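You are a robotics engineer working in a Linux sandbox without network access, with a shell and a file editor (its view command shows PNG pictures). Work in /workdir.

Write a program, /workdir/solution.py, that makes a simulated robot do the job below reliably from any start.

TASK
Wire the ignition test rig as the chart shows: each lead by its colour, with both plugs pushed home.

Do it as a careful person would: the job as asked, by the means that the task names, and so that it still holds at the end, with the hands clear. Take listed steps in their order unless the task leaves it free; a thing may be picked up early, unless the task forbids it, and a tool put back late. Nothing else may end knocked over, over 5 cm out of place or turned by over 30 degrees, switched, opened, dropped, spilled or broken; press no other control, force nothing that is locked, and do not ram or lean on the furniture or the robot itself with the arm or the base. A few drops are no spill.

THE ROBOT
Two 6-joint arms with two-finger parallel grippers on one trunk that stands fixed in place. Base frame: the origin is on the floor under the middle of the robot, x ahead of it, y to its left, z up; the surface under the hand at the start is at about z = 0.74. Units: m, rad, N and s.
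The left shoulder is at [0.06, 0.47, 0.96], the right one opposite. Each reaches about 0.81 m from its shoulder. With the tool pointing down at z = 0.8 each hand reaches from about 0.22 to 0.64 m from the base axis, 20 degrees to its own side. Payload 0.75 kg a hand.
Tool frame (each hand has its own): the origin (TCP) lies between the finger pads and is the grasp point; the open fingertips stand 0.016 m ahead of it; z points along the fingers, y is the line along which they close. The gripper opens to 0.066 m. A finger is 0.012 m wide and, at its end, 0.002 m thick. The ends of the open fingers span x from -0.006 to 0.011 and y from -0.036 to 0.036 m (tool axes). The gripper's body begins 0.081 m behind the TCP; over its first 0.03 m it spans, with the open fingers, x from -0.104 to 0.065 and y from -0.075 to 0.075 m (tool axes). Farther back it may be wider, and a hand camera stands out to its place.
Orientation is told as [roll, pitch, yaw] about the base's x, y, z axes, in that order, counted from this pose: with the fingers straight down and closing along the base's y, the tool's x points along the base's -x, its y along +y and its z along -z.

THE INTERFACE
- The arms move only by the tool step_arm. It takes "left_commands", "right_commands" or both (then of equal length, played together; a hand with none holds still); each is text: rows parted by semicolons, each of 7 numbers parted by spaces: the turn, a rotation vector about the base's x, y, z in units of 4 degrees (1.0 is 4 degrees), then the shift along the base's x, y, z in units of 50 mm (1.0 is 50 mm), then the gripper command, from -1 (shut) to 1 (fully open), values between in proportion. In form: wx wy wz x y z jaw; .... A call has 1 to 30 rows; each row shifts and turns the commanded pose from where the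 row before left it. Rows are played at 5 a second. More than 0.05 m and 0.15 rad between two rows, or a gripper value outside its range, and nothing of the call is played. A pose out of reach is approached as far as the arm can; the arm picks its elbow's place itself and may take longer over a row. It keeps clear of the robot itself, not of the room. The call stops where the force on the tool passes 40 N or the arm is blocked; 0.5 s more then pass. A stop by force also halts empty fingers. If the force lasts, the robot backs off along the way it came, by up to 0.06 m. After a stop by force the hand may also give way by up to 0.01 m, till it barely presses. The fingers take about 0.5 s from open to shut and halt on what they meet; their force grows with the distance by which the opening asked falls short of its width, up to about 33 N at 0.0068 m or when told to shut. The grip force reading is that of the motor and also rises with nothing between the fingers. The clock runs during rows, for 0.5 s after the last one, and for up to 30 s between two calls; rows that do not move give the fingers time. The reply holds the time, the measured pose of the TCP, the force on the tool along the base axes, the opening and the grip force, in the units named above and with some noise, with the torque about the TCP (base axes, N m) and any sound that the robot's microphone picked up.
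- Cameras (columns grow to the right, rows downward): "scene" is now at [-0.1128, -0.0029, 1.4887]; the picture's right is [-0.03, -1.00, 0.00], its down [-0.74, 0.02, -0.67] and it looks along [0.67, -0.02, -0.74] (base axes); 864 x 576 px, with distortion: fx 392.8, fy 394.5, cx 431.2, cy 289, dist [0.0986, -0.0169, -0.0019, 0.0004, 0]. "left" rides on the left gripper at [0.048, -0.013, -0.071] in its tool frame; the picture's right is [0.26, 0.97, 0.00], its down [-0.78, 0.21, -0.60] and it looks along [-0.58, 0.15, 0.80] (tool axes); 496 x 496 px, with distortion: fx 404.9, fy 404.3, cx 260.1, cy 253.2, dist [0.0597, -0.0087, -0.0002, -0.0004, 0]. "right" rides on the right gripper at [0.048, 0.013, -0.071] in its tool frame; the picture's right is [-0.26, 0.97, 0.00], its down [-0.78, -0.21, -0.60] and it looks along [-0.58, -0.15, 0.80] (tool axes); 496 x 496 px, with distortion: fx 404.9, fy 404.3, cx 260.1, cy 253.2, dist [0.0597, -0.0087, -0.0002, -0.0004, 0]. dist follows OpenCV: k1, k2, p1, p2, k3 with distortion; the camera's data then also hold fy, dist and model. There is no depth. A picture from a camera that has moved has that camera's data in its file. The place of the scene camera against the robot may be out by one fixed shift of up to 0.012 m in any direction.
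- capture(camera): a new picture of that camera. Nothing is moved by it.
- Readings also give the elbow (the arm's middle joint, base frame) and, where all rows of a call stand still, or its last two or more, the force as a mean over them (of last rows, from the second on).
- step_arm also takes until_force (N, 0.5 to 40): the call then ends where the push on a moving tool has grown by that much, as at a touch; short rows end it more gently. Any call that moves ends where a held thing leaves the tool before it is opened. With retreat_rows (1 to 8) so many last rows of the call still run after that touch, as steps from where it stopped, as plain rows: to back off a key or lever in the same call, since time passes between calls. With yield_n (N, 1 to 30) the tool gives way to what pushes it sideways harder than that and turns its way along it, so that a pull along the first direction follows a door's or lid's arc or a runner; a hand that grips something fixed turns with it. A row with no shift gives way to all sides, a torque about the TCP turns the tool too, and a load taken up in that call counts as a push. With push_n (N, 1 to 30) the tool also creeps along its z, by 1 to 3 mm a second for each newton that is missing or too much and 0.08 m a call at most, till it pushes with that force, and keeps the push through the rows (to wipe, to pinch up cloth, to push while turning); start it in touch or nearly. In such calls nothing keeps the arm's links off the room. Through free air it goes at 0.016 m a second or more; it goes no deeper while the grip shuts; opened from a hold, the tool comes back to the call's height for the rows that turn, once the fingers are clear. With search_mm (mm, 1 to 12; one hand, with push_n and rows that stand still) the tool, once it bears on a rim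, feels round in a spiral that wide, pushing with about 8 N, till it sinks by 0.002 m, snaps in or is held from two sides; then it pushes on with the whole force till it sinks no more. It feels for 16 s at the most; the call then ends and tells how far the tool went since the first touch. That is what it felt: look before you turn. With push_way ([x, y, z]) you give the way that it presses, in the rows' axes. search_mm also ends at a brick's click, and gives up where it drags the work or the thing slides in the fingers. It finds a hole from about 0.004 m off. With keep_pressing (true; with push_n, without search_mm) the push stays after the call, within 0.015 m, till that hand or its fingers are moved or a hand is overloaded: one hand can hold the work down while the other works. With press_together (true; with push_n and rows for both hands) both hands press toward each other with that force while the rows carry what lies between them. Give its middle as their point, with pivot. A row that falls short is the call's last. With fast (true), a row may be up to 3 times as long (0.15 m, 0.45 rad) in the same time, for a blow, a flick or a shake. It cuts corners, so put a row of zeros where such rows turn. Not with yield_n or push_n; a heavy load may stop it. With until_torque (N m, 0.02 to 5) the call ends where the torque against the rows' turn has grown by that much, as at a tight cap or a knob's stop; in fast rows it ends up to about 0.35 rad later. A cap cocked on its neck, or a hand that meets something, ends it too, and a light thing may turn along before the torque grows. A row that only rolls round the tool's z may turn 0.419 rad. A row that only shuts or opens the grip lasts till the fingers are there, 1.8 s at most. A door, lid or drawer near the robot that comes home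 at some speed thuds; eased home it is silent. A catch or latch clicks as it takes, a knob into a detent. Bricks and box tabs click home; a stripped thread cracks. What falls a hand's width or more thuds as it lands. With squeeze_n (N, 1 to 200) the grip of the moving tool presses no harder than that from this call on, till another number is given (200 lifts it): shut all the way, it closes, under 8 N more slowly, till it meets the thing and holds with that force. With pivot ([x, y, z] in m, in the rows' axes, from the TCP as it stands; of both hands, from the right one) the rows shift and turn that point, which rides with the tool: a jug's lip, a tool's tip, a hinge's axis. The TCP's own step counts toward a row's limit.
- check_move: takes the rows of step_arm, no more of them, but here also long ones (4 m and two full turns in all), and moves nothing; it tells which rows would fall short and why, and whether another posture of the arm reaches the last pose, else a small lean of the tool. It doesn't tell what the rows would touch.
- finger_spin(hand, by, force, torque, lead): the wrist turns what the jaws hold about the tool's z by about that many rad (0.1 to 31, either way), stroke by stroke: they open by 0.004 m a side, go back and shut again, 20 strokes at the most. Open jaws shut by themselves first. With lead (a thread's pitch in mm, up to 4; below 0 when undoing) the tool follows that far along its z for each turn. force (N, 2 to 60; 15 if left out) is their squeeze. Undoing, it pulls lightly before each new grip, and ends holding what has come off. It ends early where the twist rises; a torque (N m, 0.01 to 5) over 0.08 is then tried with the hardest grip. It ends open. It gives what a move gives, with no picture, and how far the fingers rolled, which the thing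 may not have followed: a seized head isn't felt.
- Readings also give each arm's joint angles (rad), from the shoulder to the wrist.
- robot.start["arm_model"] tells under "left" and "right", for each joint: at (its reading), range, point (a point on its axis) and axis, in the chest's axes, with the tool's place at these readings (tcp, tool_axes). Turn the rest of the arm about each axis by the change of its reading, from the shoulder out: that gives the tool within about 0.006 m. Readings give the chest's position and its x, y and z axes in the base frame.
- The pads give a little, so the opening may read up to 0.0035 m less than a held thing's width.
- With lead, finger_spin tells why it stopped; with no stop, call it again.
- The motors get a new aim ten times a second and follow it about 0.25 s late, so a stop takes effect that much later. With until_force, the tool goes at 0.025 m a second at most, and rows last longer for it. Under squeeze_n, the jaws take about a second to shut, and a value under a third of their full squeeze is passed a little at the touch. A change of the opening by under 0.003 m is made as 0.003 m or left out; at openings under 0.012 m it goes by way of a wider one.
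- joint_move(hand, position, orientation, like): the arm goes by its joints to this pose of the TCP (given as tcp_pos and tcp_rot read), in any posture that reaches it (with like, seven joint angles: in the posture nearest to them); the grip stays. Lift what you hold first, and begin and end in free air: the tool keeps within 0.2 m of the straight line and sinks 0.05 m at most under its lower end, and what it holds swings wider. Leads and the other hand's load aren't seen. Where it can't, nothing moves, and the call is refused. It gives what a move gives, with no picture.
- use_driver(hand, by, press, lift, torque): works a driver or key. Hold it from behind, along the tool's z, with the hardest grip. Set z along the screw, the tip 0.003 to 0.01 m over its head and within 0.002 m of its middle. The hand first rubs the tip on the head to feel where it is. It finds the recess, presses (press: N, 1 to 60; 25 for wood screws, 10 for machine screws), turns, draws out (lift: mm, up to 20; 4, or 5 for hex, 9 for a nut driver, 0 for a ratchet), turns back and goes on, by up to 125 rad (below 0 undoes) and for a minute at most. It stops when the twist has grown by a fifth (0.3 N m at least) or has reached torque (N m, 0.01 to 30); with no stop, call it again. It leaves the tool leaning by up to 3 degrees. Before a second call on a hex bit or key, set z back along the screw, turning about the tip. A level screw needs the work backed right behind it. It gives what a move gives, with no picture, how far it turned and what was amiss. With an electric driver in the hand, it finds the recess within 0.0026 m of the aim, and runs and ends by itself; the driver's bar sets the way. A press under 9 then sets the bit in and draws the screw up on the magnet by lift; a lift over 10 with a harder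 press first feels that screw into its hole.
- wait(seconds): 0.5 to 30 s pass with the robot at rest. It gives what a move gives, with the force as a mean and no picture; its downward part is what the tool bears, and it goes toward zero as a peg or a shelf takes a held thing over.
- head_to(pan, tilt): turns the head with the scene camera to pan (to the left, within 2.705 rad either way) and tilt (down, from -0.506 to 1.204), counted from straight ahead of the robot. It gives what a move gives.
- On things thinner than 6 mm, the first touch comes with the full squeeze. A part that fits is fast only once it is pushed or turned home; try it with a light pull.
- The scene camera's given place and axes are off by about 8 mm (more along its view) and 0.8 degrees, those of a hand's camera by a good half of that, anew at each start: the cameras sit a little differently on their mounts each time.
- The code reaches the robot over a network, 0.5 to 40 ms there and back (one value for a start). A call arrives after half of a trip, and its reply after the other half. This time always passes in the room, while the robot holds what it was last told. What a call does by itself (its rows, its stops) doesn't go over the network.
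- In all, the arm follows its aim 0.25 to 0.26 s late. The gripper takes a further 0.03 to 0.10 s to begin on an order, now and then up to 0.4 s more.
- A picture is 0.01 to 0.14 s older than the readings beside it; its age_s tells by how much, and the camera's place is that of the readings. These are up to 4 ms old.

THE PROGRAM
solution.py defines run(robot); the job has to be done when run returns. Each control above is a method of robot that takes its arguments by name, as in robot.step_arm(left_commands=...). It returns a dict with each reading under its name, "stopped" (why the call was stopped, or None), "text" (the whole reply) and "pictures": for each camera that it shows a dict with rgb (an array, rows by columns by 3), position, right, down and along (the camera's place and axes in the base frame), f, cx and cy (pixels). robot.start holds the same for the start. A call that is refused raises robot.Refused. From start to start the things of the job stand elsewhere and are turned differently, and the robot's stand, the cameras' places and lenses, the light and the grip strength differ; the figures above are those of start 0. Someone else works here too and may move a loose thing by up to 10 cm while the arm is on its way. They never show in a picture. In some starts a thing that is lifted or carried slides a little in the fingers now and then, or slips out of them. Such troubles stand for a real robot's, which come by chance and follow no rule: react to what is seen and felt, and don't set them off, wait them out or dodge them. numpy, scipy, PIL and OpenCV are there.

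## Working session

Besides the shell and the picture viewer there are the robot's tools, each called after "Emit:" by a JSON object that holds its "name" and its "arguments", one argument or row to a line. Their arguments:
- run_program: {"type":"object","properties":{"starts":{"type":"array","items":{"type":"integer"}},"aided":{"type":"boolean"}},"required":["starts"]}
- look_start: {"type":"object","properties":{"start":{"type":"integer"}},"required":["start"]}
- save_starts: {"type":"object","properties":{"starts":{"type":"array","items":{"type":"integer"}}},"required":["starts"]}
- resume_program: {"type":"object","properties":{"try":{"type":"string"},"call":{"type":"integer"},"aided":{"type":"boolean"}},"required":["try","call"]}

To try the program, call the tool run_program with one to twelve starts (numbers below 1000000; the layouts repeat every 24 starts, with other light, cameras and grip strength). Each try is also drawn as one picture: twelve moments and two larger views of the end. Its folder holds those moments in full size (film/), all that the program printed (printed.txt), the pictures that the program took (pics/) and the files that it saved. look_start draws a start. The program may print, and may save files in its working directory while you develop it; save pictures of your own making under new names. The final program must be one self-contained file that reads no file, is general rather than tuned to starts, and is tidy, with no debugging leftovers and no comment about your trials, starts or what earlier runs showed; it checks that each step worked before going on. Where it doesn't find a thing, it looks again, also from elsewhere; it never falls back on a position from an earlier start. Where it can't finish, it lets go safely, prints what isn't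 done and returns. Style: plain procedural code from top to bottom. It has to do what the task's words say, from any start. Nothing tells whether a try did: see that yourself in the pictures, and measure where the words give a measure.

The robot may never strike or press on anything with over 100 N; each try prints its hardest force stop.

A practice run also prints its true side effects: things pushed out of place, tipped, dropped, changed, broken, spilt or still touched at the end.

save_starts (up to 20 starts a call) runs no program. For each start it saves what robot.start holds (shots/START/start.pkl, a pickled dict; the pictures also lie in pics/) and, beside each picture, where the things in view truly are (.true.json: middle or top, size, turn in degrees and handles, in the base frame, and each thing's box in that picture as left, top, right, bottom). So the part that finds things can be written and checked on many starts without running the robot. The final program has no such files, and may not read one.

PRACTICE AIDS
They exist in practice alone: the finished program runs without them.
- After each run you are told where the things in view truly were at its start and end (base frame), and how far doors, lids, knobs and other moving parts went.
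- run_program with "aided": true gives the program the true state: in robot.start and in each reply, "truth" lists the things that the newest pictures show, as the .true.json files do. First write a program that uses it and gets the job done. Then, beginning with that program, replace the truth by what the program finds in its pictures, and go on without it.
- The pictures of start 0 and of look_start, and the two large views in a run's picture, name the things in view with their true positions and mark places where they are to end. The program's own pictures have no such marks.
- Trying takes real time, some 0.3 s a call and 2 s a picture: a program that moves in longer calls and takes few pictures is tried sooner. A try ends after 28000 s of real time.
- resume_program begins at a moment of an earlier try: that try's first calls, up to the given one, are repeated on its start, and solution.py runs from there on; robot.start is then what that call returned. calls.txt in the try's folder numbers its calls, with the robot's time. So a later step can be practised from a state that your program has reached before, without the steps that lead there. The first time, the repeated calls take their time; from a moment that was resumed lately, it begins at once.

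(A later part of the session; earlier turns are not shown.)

```bash
cd /workdir && sed -n 420,900p solution.py
```

```text
# Finding the rig and calibrating the cameras and arms on it

def socket_place(rig, number):
    return rig['centre'] + ROW[number] * heading(rig['yaw'] + np.pi / 2)


def find_row(view):
    """The row of brass sockets in a head picture: how well it matches, its centre, its yaw and its apparent scale."""
    cell = 0.002
    grid, rgb, seen = flat_view(view, np.array([0.53, 0.0, SOCKET_HEIGHT]), np.eye(3), (0.19, 0.56), cell)
    rgb = rgb / np.median(rgb[seen], axis=0)
    level = np.log(rgb.min(-1) + 0.05)
    warm = np.log(rgb[..., 0] + 0.05) - np.log(rgb[..., 2] + 0.05)
    spot, around = annulus(-1, 0.006, cell, 0.02), annulus(0.010, 0.016, cell, 0.02)
    spots = np.sqrt(ramp(filtered(level, around - spot), 0.05, 0.6) * ramp(filtered(warm, spot - around), 0, 0.25))
    spots = cv2.GaussianBlur(spots * ramp(filtered(level, around), -0.3, 0) * seen, (0, 0), 1)
    padded = np.pad(spots, 170)
    best = (-1, None, None, None)
    for yaw, scale in itertools.product(np.arange(-0.25, 0.25, 0.008), np.arange(0.96, 1.041, 0.005)):
        shifts = 170 + np.round(np.outer(ROW * scale / cell, level_axes(yaw)[1, :2])).astype(int)
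        total = sum(padded[i:i + spots.shape[0], j:j + spots.shape[1]] for i, j in shifts) / len(ROW)
        if total.max() > best[0]:
            best = (total.max(), grid[np.unravel_index(total.argmax(), total.shape)], yaw, scale)
    return best


def fit_mount(view, opening):
    """How far a hand's camera sits from its told place, by the edges of the fingers in its picture."""
    points, ahead, inner = [], [], []
    for side in (1, -1):
        face = side * (opening / 2 + 0.0002)
        front, rear = np.array([FINGER_FRONT, face, FINGER_END]), np.array([FINGER_REAR, face, FINGER_END])
        for corner, way, lengths in ((front, [-0.361, side * 0.099, -1], np.linspace(0.001, 0.03, 16)),
                                     (front, [1, 0, 0], np.linspace(0.0015, 0.0085, 10)),
                                     (rear + [0, side * 0.0022, 0], [0.2, side * 0.433, -1], np.linspace(0.001, 0.025, 16))):
            points += list(corner + np.outer(lengths, way))
            ahead += list(corner + np.outer(lengths + 0.001, way))
            inner += [(front + rear) / 2 + [0, side * 0.001, -0.015]] * len(lengths)
    points = np.array(points)
    normals = outward(view, (points, np.array(ahead)), np.array(inner))[1]
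    grey = cv2.GaussianBlur(view['rgb'].mean(-1), (0, 0), 1.5)
    shifts = np.array(list(itertools.product(np.arange(-0.014, 0.0141, 0.001), repeat=3)))
    pixels = project(view, points - shifts[:, None])
    inside, outside = sample(grey, pixels - 3 * normals), sample(grey, pixels + 3 * normals)
    step = (outside - inside) / (outside + inside + 10)
    shift = shifts[np.minimum(np.abs(step) + step / 2, 0.15).mean(1).argmax()]
    for reach in (6, 3, 2):
        edges, strength = find_edges(view['rgb'], project(view, points - shift), normals, reach, any_step)
        fit = least_squares(lambda s: ((project(view, points - s) - edges) * normals).sum(1) * ramp(strength, 0.02, 0.08),
                            shift, loss='cauchy', f_scale=0.5, x_scale=0.001)
        shift = fit.x
    return shift, np.mean((np.abs(fit.fun) < 0.8) & (strength > 0.03))


def fit_ring(view, centre, axes, radius, in_plane):
    """Fits the rim of a socket's brass ring, keeping it to its plane if that is known; also gives the share of the rim found."""
    free, restraint = (axes[1:], [100, 100]) if in_plane else (axes, [20, 100, 100])
    shift = np.zeros(len(free))
    angles = np.linspace(0, 2 * np.pi, 48, endpoint=False)
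    rim, next_to = (centre + radius * (np.outer(np.cos(a), axes[1]) + np.outer(np.sin(a), axes[2])) for a in (angles, angles + 0.02))
    for reach in (6, 3, 2):
        pixels, normals = outward(view, (rim + shift @ free, next_to + shift @ free), centre + shift @ free)
        edges, strength = find_edges(view['rgb'], pixels, normals, reach, brass_to_white)
        weight = ramp(strength, 0.08, 0.18) * visible(view, edges + 2 * normals) * visible(view, edges - 2 * normals)
        fit = least_squares(lambda s: np.r_[((project(view, rim + s @ free) - edges) * normals).sum(1) * weight, s * restraint],
                            shift, loss='cauchy', f_scale=0.5, x_scale=0.001)
        shift = fit.x
    return centre + shift @ free, np.mean((np.abs(fit.fun[:len(rim)]) < 0.8) & (weight > 0.5))


def find_rings(view, middle, yaw, halves, radius=RING, in_plane=False):
    """Socket rings on the rig's front near a place, as centres with the share of the rim that was seen."""
    cell, axes = 0.001, level_axes(yaw)
    grid, rgb, seen = flat_view(view, middle, axes[1:], np.array(halves) + 0.012, cell)
    if seen.sum() < 100:
        return []
    level = rgb.min(-1)
    white = np.median(rgb[seen & (level >= np.percentile(level[seen], 80))], axis=0) + 1
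    hue, saturation = hue_and_saturation(rgb / white)
    brass = ramp(saturation, 0.2, 0.45) * ramp(np.abs(hue - 40), 24, 14) * seen
    inner, outer = annulus(0.0035, RING - 0.0008, cell), annulus(RING + 0.0012, RING + 0.004, cell)
    surround = filtered((rgb / white).min(-1) * seen, outer) / (filtered(seen, outer) + 0.01)
    score = filtered(brass, inner - outer) * ramp(surround, 0.25, 0.45)
    balanced = dict(view, rgb=(view['rgb'] / white).astype(np.float32))
    peaks = grid[(score > 0.2) & (score == ndimage.maximum_filter(score, 21))]
    return [fit_ring(balanced, place, axes, radius, in_plane) for place in peaks]


def survey(bot, hand):
    """Takes pictures of the sockets with one hand from several postures, and finds its camera's place by the fingers in them."""
    side, rig = SIDE[hand], bot['rig']
    set_jaws(bot, hand, FULL_OPENING)
    shots = []
    for along, yaw, lean, roll, distance in SURVEY:
        axes = attitude(rig['yaw'] + yaw * side, lean, roll * side)
        aim = rig['centre'] + along * side * level_axes(rig['yaw'])[1]
        for retreat in np.arange(0, 0.15, 0.01):
            place = aim - distance * axes @ [-0.58, 0.15 * side, 0.8] + retreat * np.array([-0.7, 0.5 * side, 0.3])
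            place[2] = max(place[2], 0.815)
            if place[0] < aim[0] - 0.075 and effort(bot, hand, place, axes, 0.6) < 3:
                break
        if travel(bot, hand, place, axes, 0.82, 0.02):
            shots.append({'hand': hand, 'view': tool_look(bot, hand), 'reading': (read_joints(bot, hand), *read_pose(bot, hand))})
    opening = width(bot, hand)
    park(bot, hand)
    fits = [fit_mount(shot['view'], opening) for shot in shots]
    shift = np.median([shift for shift, share in fits if share > 0.6] or [np.zeros(3)], axis=0)
    bot['mount'][hand] = bot['mount'][hand] + shift
    return [dict(shot, view=without_fingers(dict(shot['view'], eye=shot['view']['eye'] + shift), opening)) for shot in shots]


def rings_in_shot(bot, shot, least_share):
    """The rings in a survey picture, as seen from the camera in the tool's axes."""
    place, axes = corrected(bot, shot['hand'], *shot['reading'], bot['offsets'][shot['hand']])
    view, rig = carried(shot['view'], place, axes), bot['rig']
    middle = view['eye'] + view['axes'][2] * (rig['centre'][0] - view['eye'][0]) / view['axes'][2, 0]
    rings = find_rings(view, np.r_[middle[:2], SOCKET_HEIGHT], rig['yaw'], (0.15, 0.04))
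    return [(centre - view['eye']) @ axes for centre, share in rings if share > least_share]


def calibrate(bot, shots, least_share):
    """Solves the rig's place and each arm's joint offsets from the rings in the survey; True if they agree well."""
    rings = [rings_in_shot(bot, shot, least_share) for shot in shots]
    owner = np.array([shot['hand'] for shot, seen in zip(shots, rings) for _ in seen])
    if min(np.sum(owner == hand) for hand in SIDE) < 6:
        return False

    def unpack(x):
        rig = {'centre': bot['rig']['centre'] + np.r_[0.015 * x[:2], 0], 'yaw': bot['rig']['yaw'] + 0.02 * x[2]}
        offsets = x[3:15].reshape(2, 6) * [0.025, 0.015, 0.015, 0.06, 0.06, 0.06]
        return rig, dict(zip(SIDE, offsets)), dict(zip(SIDE, 1 + 0.03 * x[15:]))

    def misses(x, slide=0.0):
        """For each ring seen and each socket: the miss across the line of sight (mm) and along it (per cent)."""
        rig, offsets, scales = unpack(x)
        sockets = np.array([socket_place(rig, number) for number in range(len(ROW))]) + [0, slide, 0]
        rows = []
        for shot, seen in zip(shots, rings):
            place, axes = corrected(bot, shot['hand'], *shot['reading'], offsets[shot['hand']])
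            wanted = (sockets - place) @ axes - shot['view']['eye']
            for ring in seen:
                distance = np.linalg.norm(ring)
                depth = np.linalg.norm(wanted, axis=1) / (distance * scales[shot['hand']]) - 1
                rows.append(np.c_[(unit(wanted) - unit(ring)) * distance * 1000, depth * 100])
        return np.array(rows)

    # The ring pattern tells which socket is which, once it is slid along the row to its best match for each hand.
    x = np.zeros(17)
    slid = np.array([misses(x, slide) for slide in np.arange(-0.06, 0.061, 0.004)])
    match = np.exp(-0.5 * (np.abs(slid[..., 1]).min(-1) / 10) ** 2)
    table = np.array([slid[match[:, owner == hand].sum(1).argmax(), k] for k, hand in enumerate(owner)])
    for _ in range(3):
        labels = (np.arange(len(owner)), np.linalg.norm(table, axis=-1).argmin(1))
        x = least_squares(lambda x: np.r_[misses(x)[labels].ravel(), x], x, loss='soft_l1', max_nfev=15).x
        table = misses(x)
    errors = np.linalg.norm(table[labels][:, :3], axis=1)
    rig, offsets, scales = unpack(x)
    if min(np.mean(errors[owner == hand] < 3) for hand in SIDE) < 0.7:
        return False
    bot.update(rig=rig, offsets=offsets, ring={hand: RING * scales[hand] for hand in SIDE})
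    return True


def locate_rig(bot):
    """Finds the rig, calibrates both arms on it and corrects the head camera to match; False if that fails."""
    for pan, tilt in ((0.0, 0.85), (0.05, 0.95), (-0.05, 0.75)):
        bot['reading'] = bot['robot'].head_to(pan=pan, tilt=tilt)
        view = head_look(bot)
        score, centre, yaw, scale = find_row(view)
        if score < 0.45:
            continue
        bot['rig'] = {'centre': centre, 'yaw': yaw}
        shots = survey(bot, 'left') + survey(bot, 'right')
        if calibrate(bot, shots, 0.5) and calibrate(bot, shots, 0.75):
            turn = level_axes(bot['rig']['yaw'] - yaw).T
            eye = bot['rig']['centre'] + turn @ (view['eye'] - centre) / scale
            bot['head'] = (eye - turn @ view['eye'], turn)
            return True
    return False


# Finding plugs

def colour_maps(rgb, seen, cell):
    """How much each place of a view of the table looks like each lead."""
    rgb = np.where(seen[..., None], rgb / (np.median(rgb[seen], axis=0) + 1), 1).astype(np.float32)
    hue, saturation = hue_and_saturation(rgb)
    maps = {}
    for colour, centre in HUES.items():
        strength = saturation * ramp(np.abs((hue - centre + 180) % 360 - 180), 32, 18)
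        full = np.clip(np.sort(strength, axis=None)[-int(1e-4 / cell ** 2)], 0.45, 1.2)
        maps[colour] = ramp(strength, 0.1, 0.85 * full)
    level = cv2.GaussianBlur(rgb.max(-1), (0, 0), 0.0006 / cell)
    disc = cv2.getStructuringElement(cv2.MORPH_ELLIPSE, (int(0.022 / cell) | 1,) * 2)
    ground = cv2.morphologyEx(np.minimum(level, 1.15), cv2.MORPH_CLOSE, disc)
    maps['black'] = ramp(level / (ground + 0.01), 0.85, 0.62) * ramp(saturation, 0.4, 0.25) * ramp(ground, 0.45, 0.65)
    return maps


def plug_template(yaw, cell):
    half = int(0.04 / cell)
    dx, dy = np.mgrid[-half:half + 1, -half:half + 1] * cell
    s = dx * np.cos(yaw) + dy * np.sin(yaw)
    t = np.abs(dy * np.cos(yaw) - dx * np.sin(yaw))

    def patch(s0, s1, t0, t1):
        inside = ramp(np.minimum(s - s0, s1 - s), -cell / 2, cell / 2) * ramp(np.minimum(t - t0, t1 - t), -cell / 2, cell / 2)
        return inside / inside.sum()

    return (0.7 * patch(-0.013, 0.013, 0.002, 0.0055) + 0.3 * patch(-0.036, -0.013, -1, 0.0025)
            - 0.4 * patch(-0.02, 0.014, 0.008, 0.012) - 0.3 * patch(0.017, 0.036, 0.002, 0.007)
            - 0.2 * patch(0.028, 0.038, -1, 0.004) - 0.3 * patch(-0.034, -0.018, 0.0055, 0.008)).astype(np.float32)


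def plug_candidates(member, grid, cell, count):
    """The places in a colour map that look most like a lying plug, best first. A cord that runs out of sight counts for less."""
    yaws = np.radians(np.arange(-180, 180, 7.5))
    scores = np.array([filtered(member, plug_template(yaw, cell)) - 0.2 * (grid[..., 0] + 0.035 * np.cos(yaw) < CHEST_EDGE)
                       for yaw in yaws])
    best, which = scores.max(0), scores.argmax(0)
    found = []
    while len(found) < count and best.max() > 0.2:
        spot = np.unravel_index(best.argmax(), best.shape)
        found.append({'place': grid[spot], 'yaw': yaws[which[spot]], 'score': float(best[spot])})
        offset, way = grid - grid[spot], heading(yaws[which[spot]])
        best[np.linalg.norm(offset - np.clip(offset @ way, -0.025, 0.012)[..., None] * way, axis=-1) < 0.011] = 0
    return found


def filled_sockets(rig, view):
    """The sockets that a head picture shows with a plug of the right colour in them."""
    cell, axes = 0.001, level_axes(rig['yaw'])
    grid, rgb, seen = flat_view(view, rig['centre'] - 0.06 * axes[0], axes, (0.07, 0.36), cell)
    barrels = {colour: ndimage.uniform_filter(member, (21, 7)) for colour, member in colour_maps(rgb, seen, cell).items()}
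    return {number for colour in CHART for number in CHART[colour]
            if barrels[colour][np.linalg.norm(grid - socket_place(rig, number) + FRONT * axes[0], axis=-1) < 0.004].max() > 0.5}


def table_maps(bot, view, cell):
    """Colour maps of the table before the rig, without the plugs that are home."""
    centre, axes = bot['rig']['centre'], level_axes(bot['rig']['yaw'])
    box = np.array(list(itertools.product((-0.04, 0.0), (-0.008, 0.008), (-0.008, 0.008)))) @ axes
    view = covered(view, *(socket_place(bot['rig'], number) + box for number in bot['home']))
    grid, rgb, seen = flat_view(view, np.r_[centre[:2] - [0.15, 0], LYING], np.eye(3), (0.19, 0.61), cell)
    seen &= (grid - centre) @ axes[0] < -0.004
    on_table = (grid[..., 0] > max(CHEST_EDGE, centre[0] - 0.32)) & (np.abs(grid[..., 1]) < 0.68)
    return grid, {colour: member * on_table for colour, member in colour_maps(rgb, seen, cell).items()}


def plug_axis(state):
    """A plug's state is its middle, its yaw and its pitch."""
    return np.cos(state[4]) * heading(state[3]) + np.sin(state[4]) * UP


def plug_outline(view, state):
    """Outline points of a plug with their neighbours, points inside them, and which of them its own barrel leaves in sight."""
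    axis = plug_axis(state)
    to_eye = view['eye'] - state[:3]
    facing = to_eye - axis * (to_eye @ axis)
    distance = np.linalg.norm(facing)
    facing = facing / distance
    across = np.cross(axis, facing)
    flip = 0.0 if to_eye @ axis < 0 else np.pi
    rows = []
    for side in (1, -1):
        for s0, s1, r0, r1, count in ((REAR + 0.002, FRONT - 0.002, BARREL, BARREL, 12),
                                      (TAIL + 0.001, REAR - 0.003, 0.0028, 0.0038, 6),
                                      (TIP - 0.007, TIP - 0.002, PIN, PIN, 4)):
            flare = (r1 - r0) / (s1 - s0)
            s, r = np.linspace(s0, s1, count), np.linspace(r0, r1, count)
            graze = side * np.arccos(np.clip((r + flare * (to_eye @ axis - s)) / distance, -1, 1))
            rows += list(np.c_[s, r, graze, s + 0.0002, r + 0.0002 * flare, graze, s])
    rim = BARREL - 0.0003
    rows += [(FRONT, rim, a, FRONT, rim, a + 0.02, FRONT - 0.004) for a in flip + np.linspace(-1.0, 1.0, 9)]
    rows += [(REAR, rim, a, REAR, rim, a + 0.02, REAR + 0.004) for a in flip + np.array([-2.1, -1.9, 1.9, 2.1])]
    rows = np.array(rows)
    points = [state[:3] + np.outer(s, axis) + np.outer(r * np.cos(a), facing) + np.outer(r * np.sin(a), across)
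              for s, r, a in (rows[:, :3].T, rows[:, 3:6].T)]
    end = state[:3] + (TIP - PIN) * axis
    sight = unit(view['eye'] - end)
    onward = unit(axis - sight * (axis @ sight))
    angles = np.linspace(-0.8, 0.8, 7)
    dome = [end + PIN * (np.outer(np.cos(a), onward) + np.outer(np.sin(a), across)) for a in (angles, angles + 0.02)]
    inner = np.vstack([state[:3] + np.outer(rows[:, 6], axis), np.tile(end, (len(angles), 1))])
    points = np.concatenate([points, dome], axis=1)
    beyond, back = (points[0] - state[:3]) @ axis - FRONT, points[0] - view['eye']
    crossing = points[0] - back * (beyond / np.maximum(back @ axis, 1e-6))[:, None] - state[:3] - FRONT * axis
    return points, inner, (beyond < 0.001) | (np.linalg.norm(crossing, axis=1) > BARREL + 0.0003)


def fit_plug(view, start, expected, spread, reaches):
    """Fits a plug's outline to the edges in a picture, held near an expected state; gives the share of the outline found."""
    state, steps = np.array(start, float), np.array([1e-5] * 3 + [1e-3] * 2)
    for reach in reaches:
        points, inner, shown = plug_outline(view, state)
        pixels, normals = outward(view, points, inner)
        edges, strength = find_edges(view['rgb'], pixels, normals, reach, any_step)
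        shown &= visible(view, pixels)
        weight = ramp(strength, 0.03, 0.1) * shown

        def misses(s):
            outline = project(view, plug_outline(view, s)[0][0])
            return np.r_[((outline - edges) * normals).sum(1) * weight, 0.3 * (s - expected) / spread]

        for _ in range(4):
            now = misses(state)
            trust = np.r_[1 / np.hypot(1, now[:-5] / max(0.4, reach / 6)), np.ones(5)]
            slopes = np.array([misses(state + step) - now for step in np.diag(steps)]).T
            state = state - steps * np.linalg.lstsq(slopes * trust[:, None], now * trust, rcond=None)[0]
    return state, np.sum((np.abs(misses(state)[:-5]) < 0.8) & (weight > 0.3)) / max(shown.sum(), 20)


def likeness(view, spot):
    """How much each pixel of a hand's picture looks like each lead, against the table round a spot."""
    _, ground, seen = flat_view(view, np.r_[spot[:2], TABLE], np.eye(3), (0.06, 0.06), 0.003)
    ground = np.median(ground[seen] if seen.any() else view['rgb'].reshape(-1, 3), axis=0)
    rgb = cv2.GaussianBlur(view['rgb'], (0, 0), 1.0) / (ground + 1).astype(np.float32)
    hue, saturation = hue_and_saturation(rgb)
    maps = {colour: ramp(saturation, 0.14, 0.34) * ramp(np.abs((hue - centre + 180) % 360 - 180), 36, 18)
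            for colour, centre in HUES.items()}
    level = rgb.mean(-1)
    whitest_near = cv2.dilate(rgb.min(-1), np.ones((21, 21))) + 0.01
    maps['black'] = ramp(saturation, 0.45, 0.25) * np.maximum(ramp(level, 0.95, 0.45), ramp(level / whitest_near, 0.85, 0.68))
    return maps


def match_plug(view, member, state, turns, shifts, prices, count):
    """The turned and shifted states of a plug that best fit a picture's edges and a map of its colour, with their scores."""
    smooth, scores, states = cv2.GaussianBlur(view['rgb'], (0, 0), 1.5), [], []
    for turn, price in zip(turns, prices):
        turned = state + np.r_[0, 0, 0, turn]
        points, inner, _ = plug_outline(view, turned)
        along = (points[0] - state[:3]) @ plug_axis(turned)
        body = along < FRONT + 0.001
        normals = outward(view, points, inner)[1][body]
        pixels = project(view, points[0][body] + shifts[:, None])
        edge = ramp(any_step(sample(smooth, pixels - 2 * normals), sample(smooth, pixels + 2 * normals)), 0.02, 0.2)
        inside, outside = (sample(member, pixels + k * normals) for k in (-3, 3))
        fits = (edge * inside + inside - 0.5 * outside - 0.7) * visible(view, pixels)
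        scores.append(np.average(fits, 1, np.where(along[body] > FRONT - 0.001, 2, 1)) - price)
        states.append(turned + np.pad(shifts, ((0, 0), (0, 2))))
    scores, states, found = np.concatenate(scores), np.concatenate(states), []
    for _ in range(count):
        found.append((scores.max(), states[scores.argmax()]))
        scores[np.linalg.norm((states - found[-1][1]) / [0.003, 0.003, 0.002, 0.3, 0.15], axis=1) < 1] = -np.inf
    return found


def see_lying(view, member, state, reach):
    """The state of a lying plug that a hand's picture shows within reach of where it is expected, or None."""
    steps = np.linspace(-reach, reach, 1 + int(2 * reach / 0.0015))
    shifts = np.array(list(itertools.product(steps, steps, [0])))
    yaws = np.arange(-0.15, 0.16, 0.075) if reach < 0.015 else np.arange(-np.pi, np.pi, np.pi / 24)
    prices = [0.05 * np.linalg.norm(shifts, axis=1) / reach + 0.03 * abs(yaw) for yaw in yaws]
    fits = []
    for score, start in match_plug(view, member, state, np.outer(yaws, [1, 0]), shifts, prices, 8):
        state, share = fit_plug(view, start, start, np.array([0.004, 0.004, 0.0015, 0.1, 0.03]), (6, 4, 2, 2))
        fits.append((share + 0.5 * score, state))
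    merit, state = max(fits, key=lambda fit: fit[0])
    return state if merit > 0.65 else None


def crowding(view, others, state, along, across, heights):
    """How much of two boxes beside a plug's axis a picture shows taken up by other leads."""
    s, t, h = np.meshgrid(np.linspace(*along, 7), np.r_[np.linspace(*across, 4), -np.linspace(*across, 4)], heights)
    pixels = project(view, state[:3] + np.c_[s.ravel(), t.ravel(), h.ravel()] @ level_axes(state[3]))[None]
    return float(np.mean((sample(others, pixels) > 0.7) & visible(view, pixels)))


def see_gap(view, state, yaw):
    """How far a plug stands out of its socket, by the crescent of brass above it; None if that is not made out."""
    axes, angles = level_axes(yaw), np.linspace(0.7, np.pi - 0.7, 13)
    spokes = np.outer(np.cos(angles), axes[1]) + np.outer(np.sin(angles), UP)

    def arcs(centres, radius, contrast):
        inside, outside = (sample(view['rgb'], project(view, centres[:, None] + (radius + step) * spokes))
                           for step in (-0.0005, 0.0005))
        return np.maximum(contrast(inside, outside), 0).mean(1)

    shifts = np.array(list(itertools.product(np.arange(-0.005, 0.016, 0.0002), np.arange(-0.002, 0.0021, 0.0004), [0])))
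    centres = state[:3] + FRONT * plug_axis(state) + shifts @ axes
    rims = arcs(centres, RING, dark_to_white)
    gaps = np.arange(0, 0.012, 0.0002)
    noses = arcs(centres[rims.argmax()] - np.outer(gaps, axes[0]), BARREL + 0.0003, any_step)
    return gaps[noses.argmax()] if rims.max() > 0.3 and noses.max() > 0.1 else None


def see_held(view, member, grip, opening):
    """Refits the plug between the fingers; the view and the state are told in the frame of the grip."""
    frame = attitude(0, grip['lean'], 0)
    view = covered(view, finger_corners(np.sign(view['eye'][1]), opening + 0.001, 0.055, 0.0006) @ frame.T)
    shifts = np.array(list(itertools.product(np.arange(-0.009, 0.0091, 0.0005), [-0.0005, 0, 0.0005],
                                             np.arange(-0.005, 0.0051, 0.0005))))
    pitches = np.arange(-0.4, 0.41, 0.04)
    prices = [0.012 * np.hypot(np.linalg.norm(shifts / [0.003, 0.001, 0.0015], axis=1), pitch / 0.06) for pitch in pitches]
    fits = []
    for score, start in match_plug(view, member, grip['state'], np.outer(pitches, [0, 1]), shifts, prices, 4):
        fits.append((*fit_plug(view, start, grip['state'], np.array([0.004, 0.0004, 0.002, 0.015, 0.06]), (4, 3, 2, 2)), score))
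    return max(fits, key=lambda fit: fit[1] + 2 * fit[2])[:2]


# Choosing hands and postures

def effort(bot, hand, place, axes, elbow):
    """How awkward a pose is for an arm that should keep its elbow bent so much: 0 if easy, infinite if out of reach."""
    shoulder = np.array(bot['model'][hand]['point'][1]) + bot['reading']['chest position']
    if np.linalg.norm(place - 0.2 * axes[:, 2] - shoulder) > 0.6:
        return np.inf
    q, works = posture(bot, hand, place, axes)
    if not works or q[2] < 0.45:
        return np.inf
    wrist = min(abs(q[4]), abs(q[4] - bot['offsets'][hand][4]))
    return (max(elbow - q[2], 0) / 0.12) ** 2 + (max(0.32 - wrist, 0) / 0.12) ** 2


def clearance(bot, place, axes):
    """The least gap between the gripper and the rig."""
    fingers = [finger_corners(side, NARROW_OPENING, length) for side in (1, -1) for length in (0.015, 0.03, 0.045, 0.06)]
    body = list(itertools.product((-0.104, 0.065), (-0.075, 0.075), (-0.081, -0.11)))
    points = place + np.vstack(fingers + [body]) @ axes.T
    behind = (points - bot['rig']['centre']) @ heading(bot['rig']['yaw'])
    return min(np.maximum(-behind, points[:, 2] - BLOCK_TOP).min(), np.maximum(0.042 - behind, points[:, 2] - PARTS_TOP).min())


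def plan_push(bot, hand, number, lean):
    """The cost and the best roll for pushing a plug into a socket; under the headlamp the hand has to lean far back."""
    key = (hand, number, lean)
    if SOCKETS[number] == 'headlamp in' and lean < max(LEANS):
        return np.inf, 0.0
    if key not in bot['pushes']:
        rig, options = bot['rig'], []
        for roll in np.array([0, -0.15, 0.15, -0.3, 0.3, -0.45, -0.6]) * SIDE[hand]:
            axes = attitude(rig['yaw'], lean, roll)
            seated = socket_place(rig, number) - FRONT * heading(rig['yaw']) - axes @ GRASP
            cost = max(effort(bot, hand, seated - back * heading(rig['yaw']), axes, 1.0) for back in (0, 0.03))
            options.append((cost + 2 * abs(roll) + 4 * (lean - LEANS[0]), roll))
        bot['pushes'][key] = min(options)
    return bot['pushes'][key]


def plan_grasp(bot, hand, place, yaw, lean):
    """The cost and the best roll for grasping or laying down a plug on the table."""
    best = (np.inf, 0.0)
    for roll in (0, -0.1, 0.1, -0.2, 0.2):
        if 25 * roll ** 2 < best[0]:
            axes = attitude(yaw, lean, roll)
            tcp = np.r_[place[:2], LYING] - axes @ GRASP
            hovering = tcp + axes @ (GRASP - SIGHT)
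            gap = min(clearance(bot, tcp, axes), clearance(bot, hovering, axes))
            cost = effort(bot, hand, tcp, axes, 0.7) + 25 * roll ** 2 + 2 * ramp(gap, 0.01, 0.002) if gap > 0.002 else np.inf
            if cost < best[0]:
                best = min(best, (cost + 5 * (not posture(bot, hand, hovering + 0.025 * UP, axes)[1]), roll))
    return best


def clutter(table, place, yaw, along, across, ignored=None):
    """How much of two strips beside a plug's axis is taken up by leads."""
    offsets = np.arange(*across, 0.002)
    s, t = np.meshgrid(np.arange(*along, 0.002), np.r_[offsets, -offsets])
    points = place + s[..., None] * heading(yaw) + t[..., None] * heading(yaw + np.pi / 2)
    return float(sample(table['busy'][ignored], ((points - table['origin']) / table['cell'])[..., 1::-1]).mean())


def looks_from_above(bot):
    """Pictures of the whole table from the hands' cameras."""
    views = []
    for hand, side in SIDE.items():
        set_jaws(bot, hand, FULL_OPENING)
        for aside, yaw in ((0.42, 0.0), (0.22, 0.0), (0.14, -0.6)):
            if travel(bot, hand, np.array([0.34, aside * side, 1.03]), attitude(yaw * side, -0.3), 0.9, 0.02):
                view = covered(tool_look(bot, hand), *(finger_corners(finger, FULL_OPENING, 0.07, 0.004) for finger in (1, -1)))
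                views.append(carried(view, *pose(bot, hand)))
        park(bot, hand)
    return views


def look_at_table(bot, again):
    """Notes which sockets are filled, where the loose plugs are and what room the leads take up; if again, from the hands."""
    cell, view = 0.0015, head_look(bot)
    bot['home'] = filled_sockets(bot['rig'], view)
    views = looks_from_above(bot) if again else []
```

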